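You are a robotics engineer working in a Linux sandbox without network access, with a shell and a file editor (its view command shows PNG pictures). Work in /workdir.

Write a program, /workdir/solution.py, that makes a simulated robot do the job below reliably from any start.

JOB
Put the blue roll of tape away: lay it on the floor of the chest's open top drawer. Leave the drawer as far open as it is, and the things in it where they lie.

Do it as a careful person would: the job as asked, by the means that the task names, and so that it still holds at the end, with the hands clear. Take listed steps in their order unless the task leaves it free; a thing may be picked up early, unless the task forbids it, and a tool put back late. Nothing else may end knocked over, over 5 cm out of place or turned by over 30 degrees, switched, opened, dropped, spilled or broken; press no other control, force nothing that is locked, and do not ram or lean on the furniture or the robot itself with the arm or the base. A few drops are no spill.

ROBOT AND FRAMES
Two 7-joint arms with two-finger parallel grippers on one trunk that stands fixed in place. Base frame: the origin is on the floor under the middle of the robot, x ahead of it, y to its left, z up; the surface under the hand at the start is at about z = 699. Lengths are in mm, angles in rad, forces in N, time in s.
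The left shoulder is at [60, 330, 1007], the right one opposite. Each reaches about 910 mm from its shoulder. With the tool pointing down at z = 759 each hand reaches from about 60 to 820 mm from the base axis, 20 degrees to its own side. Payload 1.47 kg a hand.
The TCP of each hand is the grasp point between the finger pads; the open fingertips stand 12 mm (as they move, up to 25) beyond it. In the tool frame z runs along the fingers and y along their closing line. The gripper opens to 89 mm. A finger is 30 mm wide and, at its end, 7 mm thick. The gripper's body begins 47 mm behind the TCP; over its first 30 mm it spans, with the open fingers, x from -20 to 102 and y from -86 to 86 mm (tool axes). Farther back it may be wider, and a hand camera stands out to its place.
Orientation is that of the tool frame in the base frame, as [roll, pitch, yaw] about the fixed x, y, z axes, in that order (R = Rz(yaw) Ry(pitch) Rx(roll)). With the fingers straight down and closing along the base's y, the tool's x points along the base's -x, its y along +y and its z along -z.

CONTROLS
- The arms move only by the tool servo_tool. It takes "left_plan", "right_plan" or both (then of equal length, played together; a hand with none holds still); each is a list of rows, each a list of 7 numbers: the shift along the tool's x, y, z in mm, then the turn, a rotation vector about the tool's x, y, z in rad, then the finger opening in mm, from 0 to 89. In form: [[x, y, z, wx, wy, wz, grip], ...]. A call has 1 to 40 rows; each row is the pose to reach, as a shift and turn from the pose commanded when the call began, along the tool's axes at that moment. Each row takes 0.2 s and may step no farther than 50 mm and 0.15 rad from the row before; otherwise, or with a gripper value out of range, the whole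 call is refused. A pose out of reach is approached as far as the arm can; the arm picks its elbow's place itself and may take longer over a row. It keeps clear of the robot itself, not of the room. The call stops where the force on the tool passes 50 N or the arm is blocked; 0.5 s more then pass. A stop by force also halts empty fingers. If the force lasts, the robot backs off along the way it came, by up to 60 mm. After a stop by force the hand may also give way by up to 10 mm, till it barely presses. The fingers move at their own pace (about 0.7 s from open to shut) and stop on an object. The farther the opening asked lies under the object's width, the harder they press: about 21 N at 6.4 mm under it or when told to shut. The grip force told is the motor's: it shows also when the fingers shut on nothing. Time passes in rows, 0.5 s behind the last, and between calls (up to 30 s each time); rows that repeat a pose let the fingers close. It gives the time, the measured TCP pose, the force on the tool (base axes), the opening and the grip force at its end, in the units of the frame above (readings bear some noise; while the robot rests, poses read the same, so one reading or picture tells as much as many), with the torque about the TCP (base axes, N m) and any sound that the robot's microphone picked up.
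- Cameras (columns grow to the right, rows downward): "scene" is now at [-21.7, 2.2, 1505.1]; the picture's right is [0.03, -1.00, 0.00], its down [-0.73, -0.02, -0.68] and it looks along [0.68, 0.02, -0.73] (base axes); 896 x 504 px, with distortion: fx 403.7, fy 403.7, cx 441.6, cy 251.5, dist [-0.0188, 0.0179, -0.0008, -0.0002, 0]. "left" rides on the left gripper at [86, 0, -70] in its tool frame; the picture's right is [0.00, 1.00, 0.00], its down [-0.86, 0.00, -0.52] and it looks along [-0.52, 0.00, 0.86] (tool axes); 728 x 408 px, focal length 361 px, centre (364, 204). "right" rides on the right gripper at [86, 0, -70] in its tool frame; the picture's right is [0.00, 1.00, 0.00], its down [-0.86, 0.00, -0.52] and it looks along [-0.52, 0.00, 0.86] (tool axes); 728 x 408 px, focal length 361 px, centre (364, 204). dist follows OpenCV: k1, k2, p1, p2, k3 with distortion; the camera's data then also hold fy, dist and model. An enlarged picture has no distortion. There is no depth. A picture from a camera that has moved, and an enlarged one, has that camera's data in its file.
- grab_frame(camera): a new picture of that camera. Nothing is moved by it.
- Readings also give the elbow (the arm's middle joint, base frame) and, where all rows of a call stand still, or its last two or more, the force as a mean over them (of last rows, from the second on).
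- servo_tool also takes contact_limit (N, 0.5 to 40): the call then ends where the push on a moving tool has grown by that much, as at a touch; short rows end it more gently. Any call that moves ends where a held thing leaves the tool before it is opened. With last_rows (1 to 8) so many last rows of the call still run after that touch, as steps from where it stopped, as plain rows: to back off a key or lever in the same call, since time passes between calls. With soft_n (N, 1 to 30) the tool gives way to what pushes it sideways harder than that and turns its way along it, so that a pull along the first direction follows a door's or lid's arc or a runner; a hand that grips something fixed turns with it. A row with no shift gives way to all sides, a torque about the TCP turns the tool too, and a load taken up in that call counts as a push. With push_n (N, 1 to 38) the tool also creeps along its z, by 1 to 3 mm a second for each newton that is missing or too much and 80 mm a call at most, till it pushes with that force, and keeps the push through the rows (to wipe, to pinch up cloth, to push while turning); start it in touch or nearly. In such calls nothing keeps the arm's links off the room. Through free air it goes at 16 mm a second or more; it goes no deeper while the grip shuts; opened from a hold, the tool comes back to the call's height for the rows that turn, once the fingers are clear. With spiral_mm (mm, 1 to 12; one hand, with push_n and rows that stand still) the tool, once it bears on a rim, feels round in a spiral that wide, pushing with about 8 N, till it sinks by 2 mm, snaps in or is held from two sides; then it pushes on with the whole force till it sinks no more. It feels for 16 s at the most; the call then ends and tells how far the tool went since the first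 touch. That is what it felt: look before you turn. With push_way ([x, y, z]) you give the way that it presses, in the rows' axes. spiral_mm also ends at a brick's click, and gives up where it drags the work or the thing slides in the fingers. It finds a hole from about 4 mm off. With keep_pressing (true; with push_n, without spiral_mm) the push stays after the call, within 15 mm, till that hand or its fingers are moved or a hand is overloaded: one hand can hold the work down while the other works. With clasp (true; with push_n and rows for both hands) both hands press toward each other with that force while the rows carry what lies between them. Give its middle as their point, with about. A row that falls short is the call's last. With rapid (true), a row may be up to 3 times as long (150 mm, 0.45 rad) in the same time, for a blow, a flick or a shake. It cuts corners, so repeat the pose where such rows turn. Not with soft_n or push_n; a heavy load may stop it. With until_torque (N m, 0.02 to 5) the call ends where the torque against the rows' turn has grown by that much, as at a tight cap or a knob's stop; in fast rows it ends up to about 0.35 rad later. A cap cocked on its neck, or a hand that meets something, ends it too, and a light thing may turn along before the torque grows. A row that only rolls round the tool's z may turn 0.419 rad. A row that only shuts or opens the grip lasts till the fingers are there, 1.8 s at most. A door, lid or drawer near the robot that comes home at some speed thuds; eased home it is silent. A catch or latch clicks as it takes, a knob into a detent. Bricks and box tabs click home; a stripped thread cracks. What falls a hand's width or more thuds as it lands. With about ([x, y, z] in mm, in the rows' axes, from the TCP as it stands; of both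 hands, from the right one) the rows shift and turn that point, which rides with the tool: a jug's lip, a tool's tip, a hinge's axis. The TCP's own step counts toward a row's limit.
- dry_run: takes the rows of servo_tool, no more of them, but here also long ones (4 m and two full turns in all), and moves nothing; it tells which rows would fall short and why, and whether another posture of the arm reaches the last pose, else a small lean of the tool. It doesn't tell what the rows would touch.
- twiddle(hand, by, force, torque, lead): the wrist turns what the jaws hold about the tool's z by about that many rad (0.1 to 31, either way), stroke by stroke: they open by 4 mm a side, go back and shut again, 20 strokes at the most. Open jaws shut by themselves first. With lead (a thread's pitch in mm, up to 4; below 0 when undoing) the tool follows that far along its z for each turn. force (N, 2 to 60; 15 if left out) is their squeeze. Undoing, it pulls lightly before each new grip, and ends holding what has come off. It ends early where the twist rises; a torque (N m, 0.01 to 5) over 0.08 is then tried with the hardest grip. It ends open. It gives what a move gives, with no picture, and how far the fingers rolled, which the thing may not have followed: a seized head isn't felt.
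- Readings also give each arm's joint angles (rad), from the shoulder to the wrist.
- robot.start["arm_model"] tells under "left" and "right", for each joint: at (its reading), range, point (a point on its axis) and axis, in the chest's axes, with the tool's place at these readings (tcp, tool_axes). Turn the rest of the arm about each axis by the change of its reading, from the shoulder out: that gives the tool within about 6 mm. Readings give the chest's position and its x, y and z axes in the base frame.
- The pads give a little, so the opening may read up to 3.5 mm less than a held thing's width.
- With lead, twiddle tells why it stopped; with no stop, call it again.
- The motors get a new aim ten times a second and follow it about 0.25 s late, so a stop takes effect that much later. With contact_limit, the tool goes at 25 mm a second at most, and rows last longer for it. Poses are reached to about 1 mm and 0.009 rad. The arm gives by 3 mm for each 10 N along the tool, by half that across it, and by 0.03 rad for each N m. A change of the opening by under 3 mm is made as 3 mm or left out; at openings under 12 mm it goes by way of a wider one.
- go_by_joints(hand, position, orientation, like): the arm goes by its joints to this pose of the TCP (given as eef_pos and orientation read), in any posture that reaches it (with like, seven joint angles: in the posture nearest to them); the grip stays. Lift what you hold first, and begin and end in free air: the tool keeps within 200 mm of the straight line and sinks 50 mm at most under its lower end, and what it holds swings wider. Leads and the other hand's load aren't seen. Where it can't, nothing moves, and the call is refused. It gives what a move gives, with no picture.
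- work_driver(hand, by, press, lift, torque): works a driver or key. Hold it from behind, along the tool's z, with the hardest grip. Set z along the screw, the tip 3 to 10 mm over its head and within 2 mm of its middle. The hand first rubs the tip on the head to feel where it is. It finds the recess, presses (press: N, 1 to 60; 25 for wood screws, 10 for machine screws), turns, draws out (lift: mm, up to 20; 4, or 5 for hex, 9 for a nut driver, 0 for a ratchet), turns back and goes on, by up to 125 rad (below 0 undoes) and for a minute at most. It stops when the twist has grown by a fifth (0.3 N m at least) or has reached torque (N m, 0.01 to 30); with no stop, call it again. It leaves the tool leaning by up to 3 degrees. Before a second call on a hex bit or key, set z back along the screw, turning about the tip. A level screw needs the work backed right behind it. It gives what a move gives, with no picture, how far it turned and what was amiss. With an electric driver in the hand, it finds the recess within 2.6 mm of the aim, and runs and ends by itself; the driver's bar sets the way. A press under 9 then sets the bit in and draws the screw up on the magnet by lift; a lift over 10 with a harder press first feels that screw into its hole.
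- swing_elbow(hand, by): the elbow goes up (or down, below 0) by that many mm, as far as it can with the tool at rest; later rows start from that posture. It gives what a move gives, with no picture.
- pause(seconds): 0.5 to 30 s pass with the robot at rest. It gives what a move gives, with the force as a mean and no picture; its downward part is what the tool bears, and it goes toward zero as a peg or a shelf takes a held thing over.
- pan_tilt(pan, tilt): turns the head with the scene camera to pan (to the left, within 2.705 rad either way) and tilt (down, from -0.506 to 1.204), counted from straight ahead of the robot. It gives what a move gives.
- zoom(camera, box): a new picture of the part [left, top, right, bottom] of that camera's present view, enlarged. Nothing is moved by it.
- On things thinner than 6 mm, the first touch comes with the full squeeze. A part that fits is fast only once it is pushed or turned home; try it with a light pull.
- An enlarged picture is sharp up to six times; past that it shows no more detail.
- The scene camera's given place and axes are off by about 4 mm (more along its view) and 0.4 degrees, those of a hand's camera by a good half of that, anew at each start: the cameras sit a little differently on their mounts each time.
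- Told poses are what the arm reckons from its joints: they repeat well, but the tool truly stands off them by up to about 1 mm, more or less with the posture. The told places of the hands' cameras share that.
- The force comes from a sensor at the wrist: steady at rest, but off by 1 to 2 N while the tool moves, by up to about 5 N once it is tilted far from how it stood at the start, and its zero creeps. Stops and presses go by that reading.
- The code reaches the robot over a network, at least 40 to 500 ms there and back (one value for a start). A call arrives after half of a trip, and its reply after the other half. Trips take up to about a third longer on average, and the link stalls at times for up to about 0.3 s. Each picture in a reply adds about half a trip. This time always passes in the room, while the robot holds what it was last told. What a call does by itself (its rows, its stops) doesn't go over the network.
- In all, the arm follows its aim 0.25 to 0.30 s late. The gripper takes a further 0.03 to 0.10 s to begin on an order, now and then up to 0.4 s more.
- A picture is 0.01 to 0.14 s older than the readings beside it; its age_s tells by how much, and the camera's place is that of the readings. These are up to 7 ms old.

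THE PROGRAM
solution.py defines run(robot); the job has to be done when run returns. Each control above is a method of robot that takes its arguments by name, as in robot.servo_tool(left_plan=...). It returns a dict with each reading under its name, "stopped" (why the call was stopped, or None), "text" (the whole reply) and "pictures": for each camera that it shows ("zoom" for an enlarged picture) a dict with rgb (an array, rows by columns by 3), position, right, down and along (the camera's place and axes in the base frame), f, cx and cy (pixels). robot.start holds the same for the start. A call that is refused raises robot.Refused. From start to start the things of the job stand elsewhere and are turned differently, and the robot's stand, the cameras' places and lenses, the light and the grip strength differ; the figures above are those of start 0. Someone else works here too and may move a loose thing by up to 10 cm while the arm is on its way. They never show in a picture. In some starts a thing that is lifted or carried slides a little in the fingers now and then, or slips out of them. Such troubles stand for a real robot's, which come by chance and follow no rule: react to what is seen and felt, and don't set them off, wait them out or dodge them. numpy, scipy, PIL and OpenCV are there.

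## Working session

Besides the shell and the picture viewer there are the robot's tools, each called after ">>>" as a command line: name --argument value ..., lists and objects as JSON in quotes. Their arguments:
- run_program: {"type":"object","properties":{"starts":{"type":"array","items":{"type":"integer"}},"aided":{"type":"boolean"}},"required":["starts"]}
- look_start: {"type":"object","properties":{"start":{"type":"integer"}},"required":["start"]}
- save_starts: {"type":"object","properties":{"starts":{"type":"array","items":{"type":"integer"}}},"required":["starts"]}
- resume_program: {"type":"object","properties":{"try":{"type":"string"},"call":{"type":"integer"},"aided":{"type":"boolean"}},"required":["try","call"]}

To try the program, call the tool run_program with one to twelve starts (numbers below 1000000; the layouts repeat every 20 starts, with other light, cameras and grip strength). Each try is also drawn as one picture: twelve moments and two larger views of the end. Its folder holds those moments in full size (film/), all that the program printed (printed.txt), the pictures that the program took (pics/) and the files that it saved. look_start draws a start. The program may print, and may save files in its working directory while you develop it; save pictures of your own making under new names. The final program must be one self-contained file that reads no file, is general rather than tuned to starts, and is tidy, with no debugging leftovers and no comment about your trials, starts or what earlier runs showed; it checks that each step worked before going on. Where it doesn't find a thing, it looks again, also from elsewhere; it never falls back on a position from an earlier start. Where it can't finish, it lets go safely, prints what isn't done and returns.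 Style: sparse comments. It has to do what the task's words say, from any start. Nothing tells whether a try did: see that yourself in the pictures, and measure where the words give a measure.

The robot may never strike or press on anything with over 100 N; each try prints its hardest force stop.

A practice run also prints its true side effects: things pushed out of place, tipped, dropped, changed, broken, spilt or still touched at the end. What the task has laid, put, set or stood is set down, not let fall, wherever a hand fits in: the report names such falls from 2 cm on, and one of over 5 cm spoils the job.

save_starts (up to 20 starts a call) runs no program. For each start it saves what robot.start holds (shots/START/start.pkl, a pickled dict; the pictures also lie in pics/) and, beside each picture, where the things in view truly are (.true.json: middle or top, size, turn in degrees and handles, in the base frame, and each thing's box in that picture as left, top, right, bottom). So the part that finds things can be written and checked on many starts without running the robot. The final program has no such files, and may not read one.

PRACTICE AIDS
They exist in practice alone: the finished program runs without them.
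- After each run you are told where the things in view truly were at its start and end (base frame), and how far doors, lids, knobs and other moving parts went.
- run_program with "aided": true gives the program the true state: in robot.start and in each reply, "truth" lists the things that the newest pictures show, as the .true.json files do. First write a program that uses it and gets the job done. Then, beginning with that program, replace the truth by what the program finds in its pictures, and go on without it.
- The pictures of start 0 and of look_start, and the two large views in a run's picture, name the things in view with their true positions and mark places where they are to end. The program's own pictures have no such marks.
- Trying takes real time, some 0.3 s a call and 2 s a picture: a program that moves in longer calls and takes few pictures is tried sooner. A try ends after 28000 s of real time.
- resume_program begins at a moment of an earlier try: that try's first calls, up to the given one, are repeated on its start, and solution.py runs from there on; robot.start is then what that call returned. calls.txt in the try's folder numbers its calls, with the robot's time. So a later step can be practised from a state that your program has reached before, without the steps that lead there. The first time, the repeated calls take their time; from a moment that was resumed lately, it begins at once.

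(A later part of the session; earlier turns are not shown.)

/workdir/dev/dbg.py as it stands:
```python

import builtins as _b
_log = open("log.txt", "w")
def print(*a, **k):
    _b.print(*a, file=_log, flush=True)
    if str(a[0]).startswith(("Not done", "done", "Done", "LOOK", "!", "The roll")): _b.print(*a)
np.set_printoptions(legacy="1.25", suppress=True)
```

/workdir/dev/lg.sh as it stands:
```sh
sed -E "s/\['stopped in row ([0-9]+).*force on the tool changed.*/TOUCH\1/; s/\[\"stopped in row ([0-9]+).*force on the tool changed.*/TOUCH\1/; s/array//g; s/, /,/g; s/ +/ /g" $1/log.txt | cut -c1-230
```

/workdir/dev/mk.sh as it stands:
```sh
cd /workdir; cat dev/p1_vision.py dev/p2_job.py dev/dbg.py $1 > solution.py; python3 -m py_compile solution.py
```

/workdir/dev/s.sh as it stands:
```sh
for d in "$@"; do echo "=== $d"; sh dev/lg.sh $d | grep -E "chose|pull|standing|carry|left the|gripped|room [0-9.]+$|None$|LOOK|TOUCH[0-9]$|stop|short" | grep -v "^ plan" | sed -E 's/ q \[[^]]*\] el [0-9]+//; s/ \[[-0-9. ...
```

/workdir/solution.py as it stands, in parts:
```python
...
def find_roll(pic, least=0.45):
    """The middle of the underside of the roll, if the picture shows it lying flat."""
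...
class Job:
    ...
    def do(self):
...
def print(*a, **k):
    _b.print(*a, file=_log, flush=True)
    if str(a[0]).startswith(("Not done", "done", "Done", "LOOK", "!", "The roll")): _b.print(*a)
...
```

```bash
cd /workdir && cat > dev/exp.py <<'EOF'

def _run(robot):
    job = Job(robot)
    first = [True]
    views = job.views
    def all_views():
        if first[0]:
            first[0] = False
            pics = []
            for pic in views():
                r = find_roll(pic)
                print("! view", None if r is None else r.round())
                pics.append(pic)
            yield from pics[3:]
        else:
            yield from views()
    job.views = all_views
    plan0 = job.plan
    count = [0]
    def plan(roll, free):
        p = plan0(roll, free)
        if p is not None and len(p.way) > 2 and count[0] == 0:
            count[0] += 1
            off = job.drawer.axes @ np.array([0, -45.0 if SHIFT else 45.0, 0])
            p = p._replace(way=[w + off for w in p.way])
            print("! spoiled the way", off)
        return p
    job.plan = plan
    SHIFT = robot.start["left_eef_pos"][2] % 2 < 1
    try:
        job.do()
        print("Done")
    except Unfinished as e:
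        print("Not done", e)
EOF
cat dev/truthlog.py dev/exp.py > /tmp/x.py; sh dev/mk.sh /tmp/x.py; tail -50 solution.py | head -20
```

```text
_run = run
def run(robot):
    class Spy:
        start = robot.start
        Refused = robot.Refused
        def __getattr__(self, name):
            f = getattr(robot, name)
            def call(**k):
                r = f(**k)
                if name == "grab_frame":
                    for t in r.get("truth") or []:
                        if t["name"] == "masking tape":
                            print("    TRUE", t["centre"], "tilt", t["tilt"], t["foot_top_z"])
                return r
            return call
    _run(Spy())

def _run(robot):
    job = Job(robot)
    first = [True]
```

>>> run_program --starts '[1,3,4,6]' --aided true

```text
start 1: the program ran to its end; ended at 133 s after 67 calls; force stops 0; side effects: none; picture: runs/018_start1/film.png
truly, at the start (base frame, mm): masking tape middle [766.0, 203.0, 872.0], turned -88.0 degrees; top chest drawer inside top [754.0, -200.0, 699.0], turned -90.0 degrees
truly, at the end (base frame, mm): masking tape middle [693.0, 171.0, 712.0], turned 27.0 degrees; top chest drawer inside top [754.0, -200.0, 699.0], turned -90.0 degrees; ink-blotted card middle [772.0, 30.0, 861.0], turned -88.0 degrees; ink pad middle [900.0, 30.0, 868.0], turned -90.0 degrees; pen middle [796.0, 122.0, 704.0], turned -87.0 degrees
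truly, parts that move: top chest drawer slides from 0 (shut) to 373 (open) mm: 200 at the start, 200 to 200 on the way, 200 at the end
! view [757. 191. 881.]
! view None
! view [763. 209. 865.]
! view [762. 205. 866.]
! view [768. 198. 861.]
! view [752. 189. 875.]
! view [757. 192. 883.]
! view [753. 194. 860.]
! spoiled the way [-44.99959736  -0.19036067   0.        ]
Done

start 3: the program ran to its end; ended at 158 s after 70 calls; force stops 0; side effects: none; picture: runs/018_start3/film.png
truly, at the start (base frame, mm): masking tape middle [819.0, 395.0, 872.0], turned 105.0 degrees; top chest drawer inside top [754.0, -100.0, 699.0], turned -90.0 degrees; ink-blotted card middle [772.0, 130.0, 861.0], turned -88.0 degrees; pen middle [621.0, 64.0, 704.0], turned -76.0 degrees; index card middle [820.0, -50.0, 861.0], turned -85.0 degrees; top chest drawer middle [690.0, -100.0, 730.0], slid to 200.0 (shut 0.0, open 373.0); binder clip middle [670.0, -159.0, 708.0], turned -65.0 degrees
truly, at the end (base frame, mm): masking tape middle [689.0, 280.0, 712.0], turned -173.0 degrees; top chest drawer inside top [754.0, -100.0, 699.0], turned -90.0 degrees; ink-blotted card middle [772.0, 130.0, 861.0], turned -88.0 degrees; ink pad middle [900.0, 130.0, 868.0], turned -90.0 degrees; pen middle [796.0, 222.0, 704.0], turned -87.0 degrees
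truly, parts that move: top chest drawer slides from 0 (shut) to 373 (open) mm: 200 at the start, 200 to 200 on the way, 200 at the end
! view [812. 395. 861.]
! view [814. 389. 863.]
! view None
! view None
! view [811. 388. 862.]
! view [809. 391. 868.]
! view [810. 394. 862.]
! view None
! spoiled the way [44.99972574  0.15710915  0.        ]
Done

start 4: the program ran to its end; ended at 97 s after 53 calls; force stops 0; side effects: none; picture: runs/018_start4/film.png
truly, at the start (base frame, mm): masking tape middle [777.0, 129.0, 872.0], turned 22.0 degrees; top chest drawer inside top [754.0, -250.0, 699.0], turned -90.0 degrees
truly, at the end (base frame, mm): masking tape middle [694.0, 159.0, 712.0], turned 129.0 degrees; top chest drawer inside top [754.0, -250.0, 699.0], turned -90.0 degrees; ink-blotted card middle [772.0, -20.0, 861.0], turned -88.0 degrees; ink pad middle [900.0, -20.0, 868.0], turned -90.0 degrees
truly, parts that move: stapler arm turns from 0 (shut) to 9 (open) degrees: -0 at the start, -0 to -0 on the way, -0 at the end; top chest drawer slides from 0 (shut) to 373 (open) mm: 200 at the start, 200 to 200 on the way, 200 at the end
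! view [767. 129. 862.]
! view [765. 126. 866.]
! view [774. 132. 862.]
! view [772. 130. 862.]
! view [775. 128. 865.]
! view [765. 129. 863.]
! view [764. 127. 868.]
! view [764. 131. 866.]
! spoiled the way [-44.99984228  -0.11914361   0.        ]
Done

start 6: the program ran to its end; ended at 139 s after 73 calls; force stops 0; side effects: none; picture: runs/018_start6/film.png
truly, at the start (base frame, mm): masking tape middle [816.0, -428.0, 872.0], turned 157.0 degrees; top chest drawer inside top [392.0, -674.0, 699.0], turned -135.0 degrees; ink-blotted card middle [567.0, -524.0, 861.0], turned -133.0 degrees; index card middle [474.0, -686.0, 861.0], turned -130.0 degrees; spray bottle middle [382.0, -834.0, 995.0], turned 135.0 degrees; ink pad middle [658.0, -615.0, 868.0], turned -135.0 degrees; index card middle [566.0, -778.0, 861.0], turned -139.0 degrees
truly, at the end (base frame, mm): masking tape middle [624.0, -364.0, 712.0], turned -154.0 degrees; top chest drawer inside top [392.0, -674.0, 699.0], turned -135.0 degrees; ink-blotted card middle [567.0, -524.0, 861.0], turned -133.0 degrees; ink pad middle [658.0, -615.0, 868.0], turned -135.0 degrees; index card middle [474.0, -686.0, 861.0], turned -130.0 degrees; pen middle [649.0, -476.0, 704.0], turned -132.0 degrees; pen middle [414.0, -465.0, 704.0], turned -121.0 degrees
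truly, parts that move: spray bottle trigger turns from 0 (shut) to 20 (open) degrees: -0 at the start, -0 to -0 on the way, -0 at the end; top chest drawer slides from 0 (shut) to 373 (open) mm: 200 at the start, 200 to 200 on the way, 200 at the end
! view [ 798. -435.  877.]
! view [ 811. -424.  864.]
! view None
! view [ 806. -425.  864.]
! view [ 812. -433.  857.]
! view [ 805. -437.  873.]
! view None
! view [ 797. -438.  873.]
! spoiled the way [ 32.00127389 -31.63729555   0.        ]
Done
```

```bash
cd /workdir && sh dev/s.sh runs/018_*; for s in 1 3; do echo "#### $s"; sh dev/lg.sh runs/018_start$s | grep -v "^ *plan" | cut -c1-220 | sed -n '/spoiled/,$p' | head -40; done
```

```text
=== runs/018_start1
! view None
 chose (27,-1,15.0,0.0,'direct') far 718.0
 gripped 20.0 22.3 top 861.4 off [1.2 0.3 0.1] share 0.7
carry False True
 chose (27,-1,15.0,0.0,'direct') far 722.0
 gripped 21.2 22.3 top 860.7 off [ 2. -0.5 0.6] share 0.68
carry True True
 room 90.0
=== runs/018_start3
! view None
! view None
! view None
 chose (30,1,15.0,0.0,'direct') far 756.0
 gripped 20.0 22.3 top 859.7 off [-5.3 -1.3 -0.8] share 0.52
carry False True
 chose (30,1,15.0,0.0,'direct') far 751.0
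 chose (31,-1,15.0,5.0,'direct') far 730.0
 gripped 20.9 22.3 top 859.6 off [-5.3 -0.1 1.6] share 0.68
carry True True
 room 91.0
=== runs/018_start4
 chose (33,-1,15.0,0.0,'direct') far 745.0
 gripped 0.0 22.3 top 858.7 off [0. 0. 0.] share 0.0
 chose (44,-1,30.0,0.0,'direct') far 819.0
 gripped 21.6 23.5 top 860.1 off [ 0.7 -0. -0.5] share 0.64
carry True True
 room 85.0
=== runs/018_start6
! view None
! view None
 chose (24,-1,15.0,5.0,'direct') far 763.0
 gripped 20.8 22.3 top 858.9 off [ 1.8 -2.6 2.4] share 0.67
carry False True
 chose (25,-1,20.0,0.0,'direct') far 764.0
 t=95 right n=9 to [ 820. -388. 896.] [-8. 20.] err [-1.1 0. 15.6] w 50.4 F [-0.1,-0.4,1.0] spare 34 TOUCH8
 chose (23,-1,15.0,0.0,'direct') far 728.0
 gripped 19.9 22.3 top 860.1 off [ 1.3 -2.6 -0.8] share 0.69
carry True True
 t=127 right n=40 to [ 591. -331. 712.] [45. 15.] err [ 0.1 0.3 37. ] w 16.8 F [0.1,-0.5,0.4] spare 235 TOUCH5
 room 81.0
#### 1
! spoiled the way [-44.99959736 -0.19036067 0. ]
 t=39 left n=6 to [753. 250. 952.] [-10. 15.] err [0.6 0.1 0.8] w 50.1 F [-0.6,-0.6,-0.2] q [0.1,0.6,0.1,1.3,-0.0,1.0,-0.0] el 1216 spare 64 
 TRUE [766.0,203.0,872.0] tilt 0 [860.0,885.0]
hover (([767.4,202.9,861.3]),([-200., 768., 861.]),0.9)
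 t=41 left n=2 to [768. 248. 927.] [-10. 15.] err [-0.2 0.3 -0.5] w 50.1 F [0.2,-0.5,0.0] q [0.1,0.7,0.1,1.2,-0.0,0.9,-0.1] el 1198 spare 57 
 t=43 left n=8 to [772. 248. 896.] [-10. 15.] err [ 0.6 -0.1 0. ] w 50.1 F [-0.1,-0.2,0.1] q [0.1,0.7,0.1,1.3,-0.0,0.9,-0.0] el 1188 spare 58 
 t=47 left n=19 to [773. 248. 878.] [-10. 15.] err [-0.9 0. 8.4] w 50.1 F [-0.5,0.2,0.7] q [0.1,0.8,0.1,1.3,-0.0,0.9,-0.0] el 1186 spare 60 TOUCH15
 t=48 left n=1 to [772. 248. 891.] [-10. 15.] err [ 1. 0. -0.6] w 50.1 F [0.1,-0.3,-0.3] q [0.1,0.7,0.1,1.3,-0.0,0.9,-0.1] el 1186 spare 59 
 TRUE [768.0,203.0,873.0] tilt 0 [860.0,885.0]
 gripped 20.0 22.3 top 861.4 off [1.2 0.3 0.1] share 0.7 [0.5,-0.1,0.4] 28.1
 t=51 left n=5 to [772. 247. 923.] [-10. 15.] err [-0.1 0.4 -0.6] w 20.0 F [-0.2,-0.2,-1.4] q [0.1,0.7,0.1,1.2,-0.0,0.9,-0.1] el 1193 spare 53 
 t=56 left n=19 to [544. 165. 924.] [90. 15.] err [ 0.5 -0.1 1.2] w 20.0 F [0.3,-0.1,-0.7] q [0.6,0.3,-0.2,1.8,-0.2,1.2,2.1] el 1277 spare 159 
 t=59 left n=39 to [604. 166. 751.] [90. 15.] err [-51.2 -0. 114.5] w 20.0 F [0.5,-0.1,0.0] q [0.6,0.4,-0.2,1.9,-0.2,1.0,2.1] el 1264 spare 170 TOUCH15
 t=66 left n=32 to [772. 247. 923.] [-10. 15.] err [-1.3 0.4 -0.4] w 18.9 F [0.4,0.0,-1.3] q [0.1,0.7,0.1,1.2,-0.0,0.9,-0.0] el 1194 spare 54 
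carry False True
 t=70 left n=40 to [771. 248. 883.] [-10. 15.] err [-0.1 0.3 28.4] w 18.9 F [-0.1,-0.2,0.5] q [0.1,0.7,0.1,1.2,-0.0,0.9,-0.0] el 1191 spare 56 TOUCH15
 set down at [770.9 248. 911.6]
 TRUE [769.0,202.0,885.0] tilt 14 [857.0,913.0]
 t=71 left n=1 to [771. 248. 913.] [-10. 15.] err [-0.1 0.2 -0.6] w 18.9 F [-0.2,0.0,-1.1] q [0.1,0.7,0.1,1.3,-0.0,0.9,-0.0] el 1193 spare 58 
 t=74 left n=4 to [771. 248. 962.] [-10. 15.] err [-0.3 0. 0.1] w 35.2 F [0.0,-0.2,-0.3] q [0.1,0.7,0.1,1.2,-0.0,1.0,-0.0] el 1200 spare 46 
 t=77 left n=11 to [ 543. 243. 1136.] [-10. 31.] err [ 0.6 -0.2 1.6] w 88.8 F [0.1,-0.5,-0.4] q [0.1,-0.4,0.1,2.1,0.1,0.8,-0.0] el 1300 spare 223 
 TRUE [770.0,205.0,872.0] tilt 0 [860.0,885.0]
rough -89.2 [ 550. 727. -281. 203.] 546.53894
 t=79 left n=5 to [ 658. 171. 1086.] [-15. 31.] err [ 0.5 -1.1 -1.5] w 88.8 F [0.0,-0.9,-0.2] q [0.1,0.1,0.2,1.8,-0.0,0.7,0.0] el 1294 spare 152 
 TRUE [770.0,205.0,872.0] tilt 0 [860.0,885.0]
 t=82 left n=5 to [ 522. 172. 1086.] [-19. 31.] err [-0.9 1. 0.1] w 88.8 F [0.1,-0.3,-0.2] q [0.1,-0.4,0.2,2.3,0.1,0.7,-0.1] el 1299 spare 262 
 TRUE [770.0,205.0,872.0] tilt 0 [860.0,885.0]
drawer -89.75 [ 550.5 722.6 803.8 838.6 -290.4 249.6] ([71,69,81,43],0.3)
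 t=85 left n=6 to [ 690. 217. 1106.] [-10. 31.] err [-0.4 -0.2 1.8] w 88.8 F [-0.2,-0.3,-0.5] q [0.1,0.2,0.1,1.7,-0.0,0.8,0.0] el 1289 spare 124 
 TRUE [770.0,205.0,872.0] tilt 0 [860.0,885.0]
locate (([771. ,204.3,861.9]),([-201., 772., 862.]),1.0)
 chose (27,-1,15.0,0.0,'direct') far 722.0
 t=88 left n=6 to [758. 252. 952.] [-10. 15.] err [-0.3 -0.8 -1.2] w 49.7 F [0.0,-0.2,-0.5] q [0.0,0.6,0.1,1.3,-0.0,1.0,-0.0] el 1211 spare 60 
 TRUE [770.0,205.0,872.0] tilt 0 [860.0,885.0]
hover (([771.8,204.7,861.4]),([-201., 773., 861.]),0.91)
 t=90 left n=2 to [772. 250. 927.] [-10. 15.] err [0.6 0.5 0.4] w 49.7 F [-0.1,-0.5,-0.2] q [0.1,0.7,0.1,1.2,-0.1,1.0,-0.0] el 1193 spare 52 
 t=92 left n=8 to [776. 249. 896.] [-10. 15.] err [-0.5 -0.9 -0.6] w 49.7 F [-0.1,-0.3,-0.1] q [0.1,0.8,0.1,1.2,-0.1,0.9,-0.0] el 1185 spare 57 
 t=96 left n=19 to [776. 248. 878.] [-10. 15.] err [0.1 0.2 8.9] w 49.7 F [-0.2,-0.6,0.8] q [0.1,0.8,0.1,1.3,-0.1,0.9,-0.0] el 1183 spare 58 TOUCH15
 t=97 left n=1 to [776. 249. 891.] [-10. 15.] err [ 0.4 0.8 -0.5] w 49.7 F [0.0,-0.1,0.0] q [0.0,0.8,0.1,1.3,-0.1,0.9,-0.0] el 1184 spare 58 
 TRUE [772.0,204.0,873.0] tilt 0 [860.0,885.0]
#### 3
! spoiled the way [44.99972574 0.15710915 0. ]
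 t=44 left n=6 to [796. 345. 949.] [ 5. 15.] err [ 0.4 -0.8 1.5] w 49.9 F [0.6,0.2,0.1] q [-0.0,0.8,-0.0,1.0,-0.0,1.1,0.1] el 1174 spare 30 
 TRUE [819.0,395.0,872.0] tilt 0 [860.0,885.0]
hover (([813.5,392.5,859. ]),([-390., 815., 859.]),0.9)
 t=45 left n=2 to [810. 347. 925.] [ 5. 15.] err [-0.2 0.9 -0.5] w 49.9 F [0.7,-0.3,0.5] q [-0.0,0.9,-0.0,0.9,-0.0,1.1,0.1] el 1147 spare 20 
 t=48 left n=8 to [814. 348. 894.] [ 5. 15.] err [ 0.3 -0.7 -0.2] w 49.9 F [0.7,-0.1,0.3] q [-0.0,0.9,-0.0,0.9,-0.0,1.0,0.1] el 1137 spare 22 
 t=52 left n=19 to [814. 347. 876.] [ 5. 15.] err [-0.3 0. 9.4] w 49.9 F [0.5,-0.2,1.0] q [-0.0,0.9,-0.0,0.9,-0.0,1.0,0.1] el 1136 spare 23 TOUCH13
 t=52 left n=1 to [814. 347. 890.] [ 5. 15.] err [ 0.3 0. -0.3] w 49.9 F [0.5,-0.1,-0.1] q [-0.0,0.9,-0.0,0.9,-0.0,1.0,0.1] el 1139 spare 24 
 TRUE [814.0,393.0,873.0] tilt 0 [860.0,885.0]
 gripped 20.0 22.3 top 859.7 off [-5.3 -1.3 -0.8] share 0.52 [0.9,-0.2,0.7] 27.8
 t=57 left n=5 to [814. 347. 922.] [ 5. 15.] err [-0.3 -0.7 -0.6] w 20.0 F [0.9,-0.1,-0.8] q [-0.0,0.9,-0.0,0.9,-0.0,1.1,0.1] el 1141 spare 18 
 t=61 left n=18 to [628. 278. 921.] [-90. 15.] err [0.7 0.1 1.5] w 20.0 F [0.1,0.2,-1.4] q [-0.3,0.4,0.4,1.7,0.1,1.1,-1.6] el 1259 spare 133 
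 t=64 left n=39 to [688. 278. 751.] [-90. 15.] err [-58.4 -0.7 135.5] w 20.0 F [-0.2,-0.3,-1.6] q [-0.3,0.4,0.4,1.7,0.1,1.0,-1.6] el 1251 spare 141 TOUCH10
 t=70 left n=27 to [814. 347. 922.] [ 5. 15.] err [-0.5 0.3 -0.5] w 20.0 F [1.0,0.0,-0.5] q [-0.0,0.9,-0.0,0.9,-0.0,1.1,0.1] el 1142 spare 18 
carry False True
 t=78 left n=40 to [814. 347. 881.] [ 4. 15.] err [-0.1 0.4 8.6] w 20.0 F [0.6,0.1,0.2] q [-0.0,0.9,-0.0,0.9,-0.0,1.0,0.1] el 1139 spare 24 TOUCH36
 set down at [813.7 347.6 889.9]
 TRUE [814.0,393.0,874.0] tilt 2 [860.0,889.0]
 t=80 left n=1 to [814. 348. 891.] [ 5. 15.] err [ 0. -0.8 -0.3] w 20.0 F [0.7,-0.2,-0.9] q [-0.0,0.9,-0.0,0.9,-0.0,1.0,0.1] el 1139 spare 23 
 t=84 left n=5 to [814. 347. 959.] [ 5. 15.] err [-0.1 0.2 -1.1] w 36.0 F [0.7,-0.2,-0.3] q [-0.0,1.0,-0.0,0.7,-0.0,1.2,0.1] el 1134 spare 8 
 t=87 left n=13 to [ 587. 373. 1136.] [ 5. 31.] err [-0.9 0.5 0.8] w 88.7 F [1.5,-0.3,0.8] q [-0.0,-0.2,-0.0,2.0,-0.0,0.8,0.0] el 1304 spare 199 
 TRUE [813.0,393.0,872.0] tilt 0 [860.0,885.0]
rough -90.3 [ 551. 719. -392. 28.] 492.0993
 t=90 left n=5 to [ 652. 263. 1086.] [-6. 31.] err [-1.1 0.8 -0.7] w 88.7 F [1.2,-0.1,0.6] q [0.1,0.0,0.1,1.9,0.0,0.7,-0.0] el 1300 spare 175 
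 TRUE [813.0,393.0,872.0] tilt 0 [860.0,885.0]
 t=94 left n=5 to [ 524. 265. 1086.] [-8. 31.] err [ 0.4 -1.4 0.4] w 88.7 F [1.4,0.1,0.6] q [0.1,-0.4,0.1,2.3,0.0,0.7,-0.0] el 1296 spare 274 
 TRUE [813.0,393.0,872.0] tilt 0 [860.0,885.0]
drawer -89.77 [ 544.7 716.4 801.5 837.4 -388.5 137.5] ([61,70,70,70],0.28)
 t=97 left n=9 to [ 736. 386. 1106.] [ 5. 31.] err [0.2 0.7 0.2] w 88.7 F [1.8,-0.2,1.2] q [-0.0,0.3,-0.1,1.5,0.0,0.8,-0.0] el 1272 spare 91 
 TRUE [813.0,393.0,872.0] tilt 0 [860.0,885.0]
locate (([808.3,390.1,859.5]),([-387., 810., 860.]),1.0)
 chose (30,1,15.0,0.0,'direct') far 751.0
 t=102 left n=6 to [790. 344. 950.] [ 5. 15.] err [ 0. -0.1 1. ] w 49.9 F [0.5,-0.1,-0.2] q [0.0,0.8,-0.0,1.1,0.0,1.0,0.1] el 1182 spare 35 
 TRUE [795.0,308.0,872.0] tilt 0 [860.0,885.0]
hover (([789.9,305.5,859.2]),([-302., 791., 859.]),0.88)
 t=105 left n=6 to [ 731. 384. 1106.] [ 5. 31.] err [ 1.2 -0.8 -1.2] w 88.7 F [1.1,-0.3,0.6] q [-0.0,0.3,-0.1,1.5,0.0,0.8,-0.0] el 1274 spare 94 
 TRUE [795.0,308.0,872.0] tilt 0 [860.0,885.0]
locate (([789.8,305.6,859.6]),([-302., 791., 860.]),1.0)
 chose (31,-1,15.0,5.0,'direct') far 730.0
 t=110 left n=6 to [766. 349. 950.] [ 3. 15.] err [0.3 1.4 0.9] w 49.9 F [0.6,-0.2,0.0] q [-0.0,0.7,-0.0,1.2,0.0,1.0,0.0] el 1208 spare 57 
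```

View /workdir/runs/018_start3/film.png

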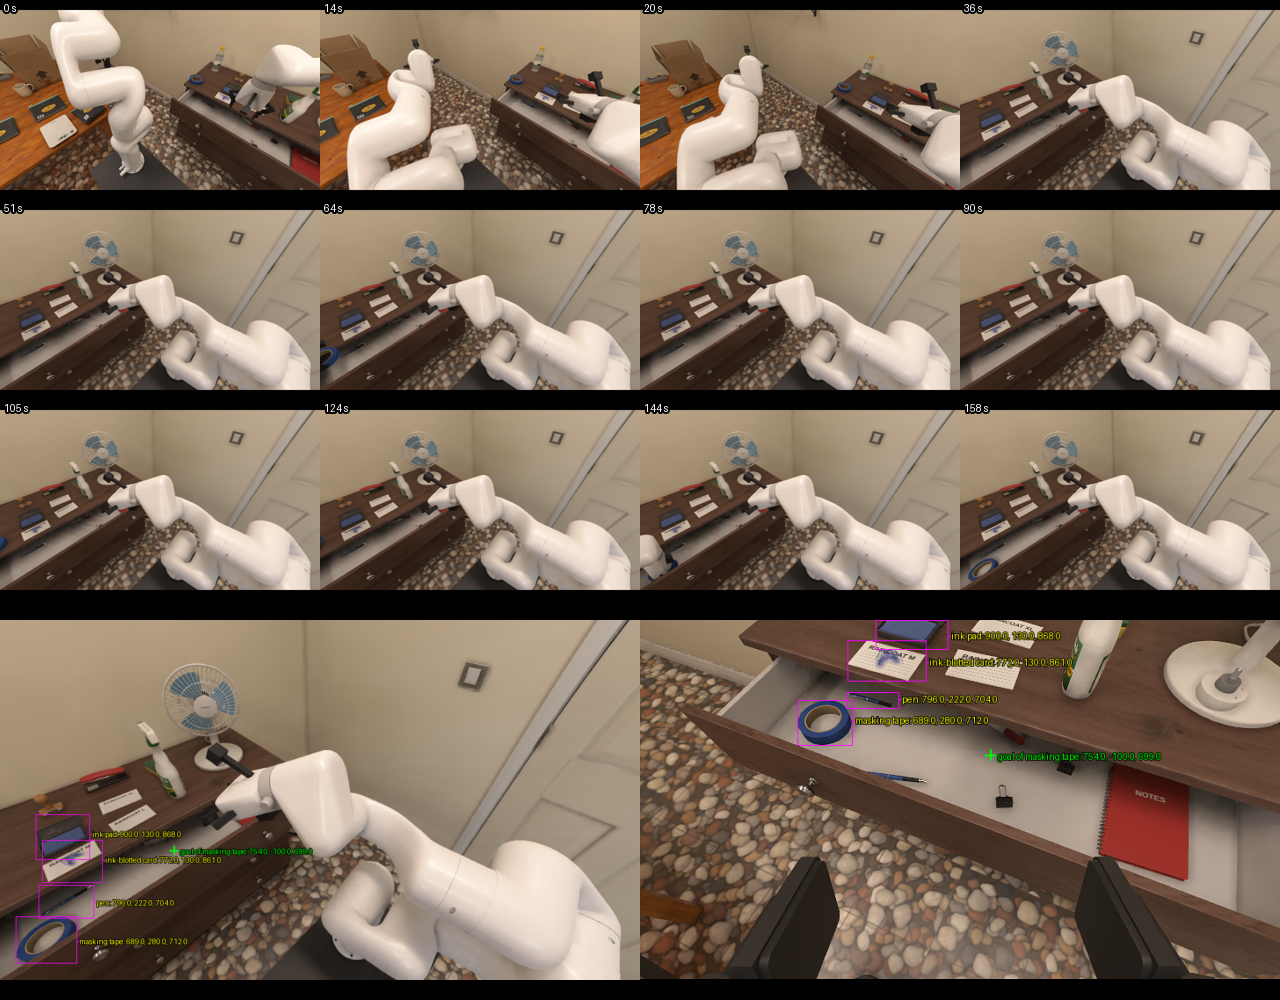

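```bash
cd /workdir && sh dev/mk.sh dev/truthlog.py
```

```text
(no output)
```

>>> run_program --starts '[121,123,124,126,130,131,138,139,120,122,125,127]' --aided true

```text
start 121: the program ran to its end; ended at 70 s after 31 calls; force stops 0; side effects: none; picture: runs/019_start121/film.png
truly, at the start (base frame, mm): masking tape middle [766.0, 203.0, 872.0], turned -88.0 degrees; top chest drawer inside top [754.0, -200.0, 699.0], turned -90.0 degrees
truly, at the end (base frame, mm): masking tape middle [697.0, 176.0, 712.0], turned -155.0 degrees; top chest drawer inside top [754.0, -200.0, 699.0], turned -90.0 degrees; ink-blotted card middle [772.0, 30.0, 861.0], turned -88.0 degrees; ink pad middle [900.0, 30.0, 868.0], turned -90.0 degrees; pen middle [796.0, 122.0, 704.0], turned -87.0 degrees
truly, parts that move: top chest drawer slides from 0 (shut) to 373 (open) mm: 200 at the start, 200 to 200 on the way, 200 at the end
Done: the roll of tape lies on the drawer's floor.

start 123: the program ran to its end; ended at 51 s after 26 calls; force stops 0; side effects: none; picture: runs/019_start123/film.png
truly, at the start (base frame, mm): masking tape middle [819.0, 395.0, 872.0], turned 105.0 degrees; top chest drawer inside top [754.0, -100.0, 699.0], turned -90.0 degrees; pen middle [621.0, 64.0, 704.0], turned -76.0 degrees
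truly, at the end (base frame, mm): masking tape middle [674.0, 274.0, 712.0], turned 15.0 degrees; top chest drawer inside top [754.0, -100.0, 699.0], turned -90.0 degrees; ink-blotted card middle [772.0, 130.0, 861.0], turned -88.0 degrees; ink pad middle [900.0, 130.0, 868.0], turned -90.0 degrees
truly, parts that move: top chest drawer slides from 0 (shut) to 373 (open) mm: 200 at the start, 200 to 200 on the way, 200 at the end
The roll slipped out of the fingers; looking for it.
Done: the roll of tape lies on the drawer's floor.

start 124: the program ran to its end; ended at 62 s after 30 calls; force stops 0; side effects: none; picture: runs/019_start124/film.png
truly, at the start (base frame, mm): masking tape middle [777.0, 129.0, 872.0], turned 22.0 degrees; top chest drawer inside top [754.0, -250.0, 699.0], turned -90.0 degrees
truly, at the end (base frame, mm): masking tape middle [694.0, 138.0, 712.0], turned 126.0 degrees; top chest drawer inside top [754.0, -250.0, 699.0], turned -90.0 degrees; ink-blotted card middle [772.0, -20.0, 861.0], turned -88.0 degrees; ink pad middle [900.0, -20.0, 868.0], turned -90.0 degrees; pen middle [796.0, 72.0, 704.0], turned -87.0 degrees
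truly, parts that move: top chest drawer slides from 0 (shut) to 373 (open) mm: 200 at the start, 200 to 200 on the way, 200 at the end
Done: the roll of tape lies on the drawer's floor.

start 126: the program ran to its end; ended at 69 s after 30 calls; force stops 0; side effects: none; picture: runs/019_start126/film.png
truly, at the start (base frame, mm): masking tape middle [816.0, -428.0, 872.0], turned 157.0 degrees; top chest drawer inside top [392.0, -674.0, 699.0], turned -135.0 degrees; ink-blotted card middle [567.0, -524.0, 861.0], turned -133.0 degrees; index card middle [474.0, -686.0, 861.0], turned -130.0 degrees; ink pad middle [658.0, -615.0, 868.0], turned -135.0 degrees; spray bottle middle [382.0, -834.0, 995.0], turned 135.0 degrees; pen middle [414.0, -465.0, 704.0], turned -121.0 degrees; top chest drawer middle [347.0, -629.0, 730.0], slid to 200.0 (shut 0.0, open 373.0); index card middle [566.0, -778.0, 861.0], turned -139.0 degrees; marker pen middle [454.0, -724.0, 708.0], turned -155.0 degrees; pen middle [649.0, -476.0, 704.0], turned -132.0 degrees
truly, at the end (base frame, mm): masking tape middle [607.0, -365.0, 712.0], turned -151.0 degrees; top chest drawer inside top [392.0, -674.0, 699.0], turned -135.0 degrees; ink-blotted card middle [567.0, -524.0, 861.0], turned -133.0 degrees; ink pad middle [658.0, -615.0, 868.0], turned -135.0 degrees; index card middle [474.0, -686.0, 861.0], turned -130.0 degrees; pen middle [414.0, -465.0, 704.0], turned -121.0 degrees; pen middle [649.0, -476.0, 704.0], turned -132.0 degrees
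truly, parts that move: top chest drawer slides from 0 (shut) to 373 (open) mm: 200 at the start, 200 to 200 on the way, 200 at the end
Done: the roll of tape lies on the drawer's floor.

start 130: the program ran to its end; ended at 64 s after 30 calls; force stops 0; side effects: none; picture: runs/019_start130/film.png
truly, at the start (base frame, mm): masking tape middle [765.0, 401.0, 872.0], turned 96.0 degrees; top chest drawer inside top [704.0, -50.0, 699.0], turned -90.0 degrees; ink-blotted card middle [722.0, 180.0, 861.0], turned -88.0 degrees; pen middle [571.0, 114.0, 704.0], turned -76.0 degrees
truly, at the end (base frame, mm): masking tape middle [643.0, 332.0, 712.0], turned 179.0 degrees; top chest drawer inside top [704.0, -50.0, 699.0], turned -90.0 degrees; ink-blotted card middle [722.0, 180.0, 861.0], turned -88.0 degrees; ink pad middle [850.0, 180.0, 868.0], turned -90.0 degrees; pen middle [746.0, 272.0, 704.0], turned -87.0 degrees
truly, parts that move: top chest drawer slides from 0 (shut) to 373 (open) mm: 200 at the start, 200 to 200 on the way, 200 at the end
Done: the roll of tape lies on the drawer's floor.

start 131: the program ran to its end; ended at 99 s after 56 calls; force stops 0; side effects: none; picture: runs/019_start131/film.png
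truly, at the start (base frame, mm): masking tape middle [732.0, -487.0, 872.0], turned -122.0 degrees; top chest drawer inside top [392.0, -674.0, 699.0], turned -135.0 degrees; ink-blotted card middle [567.0, -524.0, 861.0], turned -133.0 degrees; index card middle [474.0, -686.0, 861.0], turned -130.0 degrees; pen middle [414.0, -465.0, 704.0], turned -121.0 degrees; ink pad middle [658.0, -615.0, 868.0], turned -135.0 degrees; top chest drawer middle [347.0, -629.0, 730.0], slid to 200.0 (shut 0.0, open 373.0); spray bottle middle [382.0, -834.0, 995.0], turned 135.0 degrees
truly, at the end (base frame, mm): masking tape middle [614.0, -369.0, 712.0], turned -42.0 degrees; top chest drawer inside top [392.0, -674.0, 699.0], turned -135.0 degrees; ink-blotted card middle [567.0, -524.0, 861.0], turned -133.0 degrees; ink pad middle [658.0, -615.0, 868.0], turned -135.0 degrees; index card middle [474.0, -686.0, 861.0], turned -130.0 degrees; pen middle [414.0, -465.0, 704.0], turned -121.0 degrees; pen middle [649.0, -476.0, 704.0], turned -132.0 degrees
truly, parts that move: top chest drawer slides from 0 (shut) to 373 (open) mm: 200 at the start, 200 to 200 on the way, 200 at the end; spray bottle trigger turns from 0 (shut) to 20 (open) degrees: -0 at the start, -0 to -0 on the way, -0 at the end; stapler arm turns from 0 (shut) to 9 (open) degrees: -0 at the start, -0 to -0 on the way, -0 at the end
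The roll slipped out of the fingers; looking for it.
The roll slipped out of the fingers; looking for it.
Done: the roll of tape lies on the drawer's floor.

start 138: the program ran to its end; ended at 76 s after 36 calls; force stops 0; side effects: none; picture: runs/019_start138/film.png
truly, at the start (base frame, mm): masking tape middle [503.0, 561.0, 872.0], turned -111.0 degrees; top chest drawer inside top [816.0, 179.0, 699.0], turned -45.0 degrees; lid middle [728.0, 728.0, 1070.0], turned 45.0 degrees; ink-blotted card middle [666.0, 355.0, 861.0], turned -43.0 degrees; water bottle middle [728.0, 728.0, 966.0], turned 45.0 degrees; ink pad middle [757.0, 445.0, 868.0], turned -45.0 degrees
truly, at the end (base frame, mm): masking tape middle [506.0, 404.0, 712.0], turned -175.0 degrees; top chest drawer inside top [816.0, 179.0, 699.0], turned -45.0 degrees; ink-blotted card middle [666.0, 355.0, 861.0], turned -43.0 degrees; ink pad middle [757.0, 445.0, 868.0], turned -45.0 degrees; pen middle [618.0, 436.0, 704.0], turned -42.0 degrees
truly, parts that move: top chest drawer slides from 0 (shut) to 373 (open) mm: 200 at the start, 200 to 200 on the way, 200 at the end; stapler arm turns from 0 (shut) to 9 (open) degrees: -0 at the start, -0 to -0 on the way, -0 at the end
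Done: the roll of tape lies on the drawer's floor.

start 139: the program ran to its end; ended at 65 s after 30 calls; force stops 0; side effects: none; picture: runs/019_start139/film.png
truly, at the start (base frame, mm): masking tape middle [819.0, 385.0, 872.0], turned 34.0 degrees; top chest drawer inside top [754.0, -100.0, 699.0], turned -90.0 degrees; ink-blotted card middle [772.0, 130.0, 861.0], turned -88.0 degrees; pen middle [621.0, 64.0, 704.0], turned -76.0 degrees; index card middle [820.0, -50.0, 861.0], turned -85.0 degrees; top chest drawer middle [690.0, -100.0, 730.0], slid to 200.0 (shut 0.0, open 373.0)
truly, at the end (base frame, mm): masking tape middle [694.0, 270.0, 712.0], turned -55.0 degrees; top chest drawer inside top [754.0, -100.0, 699.0], turned -90.0 degrees; ink-blotted card middle [772.0, 130.0, 861.0], turned -88.0 degrees; ink pad middle [900.0, 130.0, 868.0], turned -90.0 degrees; pen middle [796.0, 222.0, 704.0], turned -87.0 degrees
truly, parts that move: top chest drawer slides from 0 (shut) to 373 (open) mm: 200 at the start, 200 to 200 on the way, 200 at the end
Done: the roll of tape lies on the drawer's floor.

start 120: the program ran to its end; ended at 72 s after 30 calls; force stops 0; side effects: none; picture: runs/019_start120/film.png
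truly, at the start (base frame, mm): masking tape middle [851.0, -398.0, 872.0], turned -2.0 degrees; top chest drawer inside top [463.0, -604.0, 699.0], turned -135.0 degrees; ink-blotted card middle [638.0, -454.0, 861.0], turned -133.0 degrees; index card middle [545.0, -615.0, 861.0], turned -130.0 degrees; top chest drawer middle [418.0, -559.0, 730.0], slid to 200.0 (shut 0.0, open 373.0); spray bottle middle [453.0, -763.0, 995.0], turned 135.0 degrees; pen middle [484.0, -394.0, 704.0], turned -121.0 degrees
truly, at the end (base frame, mm): masking tape middle [701.0, -275.0, 712.0], turned 45.0 degrees; top chest drawer inside top [463.0, -604.0, 699.0], turned -135.0 degrees; ink-blotted card middle [638.0, -454.0, 861.0], turned -133.0 degrees; ink pad middle [728.0, -544.0, 868.0], turned -135.0 degrees; index card middle [545.0, -615.0, 861.0], turned -130.0 degrees; pen middle [719.0, -406.0, 704.0], turned -132.0 degrees; pen middle [484.0, -394.0, 704.0], turned -121.0 degrees
truly, parts that move: top chest drawer slides from 0 (shut) to 373 (open) mm: 200 at the start, 200 to 200 on the way, 200 at the end
Done: the roll of tape lies on the drawer's floor.

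start 122: the program ran to its end; ended at 112 s after 50 calls; force stops 0; side effects: none; picture: runs/019_start122/film.png
truly, at the start (base frame, mm): masking tape middle [917.0, 288.0, 872.0], turned -36.0 degrees; top chest drawer inside top [754.0, -100.0, 699.0], turned -90.0 degrees; ink-blotted card middle [772.0, 130.0, 861.0], turned -88.0 degrees; index card middle [820.0, -50.0, 861.0], turned -85.0 degrees; pen middle [621.0, 64.0, 704.0], turned -76.0 degrees; top chest drawer middle [690.0, -100.0, 730.0], slid to 200.0 (shut 0.0, open 373.0)
truly, at the end (base frame, mm): masking tape middle [693.0, 235.0, 712.0], turned -110.0 degrees; top chest drawer inside top [754.0, -100.0, 699.0], turned -90.0 degrees; ink-blotted card middle [772.0, 130.0, 861.0], turned -88.0 degrees; ink pad middle [900.0, 130.0, 868.0], turned -90.0 degrees; index card middle [820.0, -50.0, 861.0], turned -85.0 degrees; pen middle [621.0, 64.0, 704.0], turned -76.0 degrees; pen middle [796.0, 222.0, 704.0], turned -87.0 degrees
truly, parts that move: top chest drawer slides from 0 (shut) to 373 (open) mm: 200 at the start, 200 to 200 on the way, 200 at the end; stapler arm turns from 0 (shut) to 9 (open) degrees: -0 at the start, -0 to -0 on the way, -0 at the end
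Done: the roll of tape lies on the drawer's floor.

start 125: the program ran to its end; ended at 107 s after 52 calls; force stops 0; side effects: none; picture: runs/019_start125/film.png
truly, at the start (base frame, mm): masking tape middle [834.0, -553.0, 872.0], turned 95.0 degrees; top chest drawer inside top [463.0, -745.0, 699.0], turned -135.0 degrees; ink-blotted card middle [638.0, -595.0, 861.0], turned -133.0 degrees
truly, at the end (base frame, mm): masking tape middle [687.0, -433.0, 712.0], turned 151.0 degrees; top chest drawer inside top [463.0, -745.0, 699.0], turned -135.0 degrees; ink-blotted card middle [638.0, -595.0, 861.0], turned -133.0 degrees; ink pad middle [728.0, -685.0, 868.0], turned -135.0 degrees; index card middle [545.0, -756.0, 861.0], turned -130.0 degrees; pen middle [485.0, -535.0, 704.0], turned -121.0 degrees; pen middle [719.0, -547.0, 704.0], turned -132.0 degrees
truly, parts that move: top chest drawer slides from 0 (shut) to 373 (open) mm: 200 at the start, 200 to 200 on the way, 200 at the end
Done: the roll of tape lies on the drawer's floor.

start 127: the program ran to its end; ended at 57 s after 30 calls; force stops 0; side effects: none; picture: runs/019_start127/film.png
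truly, at the start (base frame, mm): masking tape middle [892.0, -271.0, 872.0], turned 104.0 degrees; top chest drawer inside top [533.0, -533.0, 699.0], turned -135.0 degrees; spray bottle middle [523.0, -693.0, 995.0], turned 135.0 degrees; index card middle [615.0, -544.0, 861.0], turned -130.0 degrees
truly, at the end (base frame, mm): masking tape middle [775.0, -205.0, 712.0], turned 145.0 degrees; top chest drawer inside top [533.0, -533.0, 699.0], turned -135.0 degrees; ink-blotted card middle [709.0, -383.0, 861.0], turned -133.0 degrees; ink pad middle [799.0, -474.0, 868.0], turned -135.0 degrees; index card middle [615.0, -544.0, 861.0], turned -130.0 degrees; pen middle [790.0, -335.0, 704.0], turned -132.0 degrees; pen middle [555.0, -323.0, 704.0], turned -121.0 degrees
truly, parts that move: top chest drawer slides from 0 (shut) to 373 (open) mm: 200 at the start, 200 to 200 on the way, 200 at the end
Done: the roll of tape lies on the drawer's floor.
```

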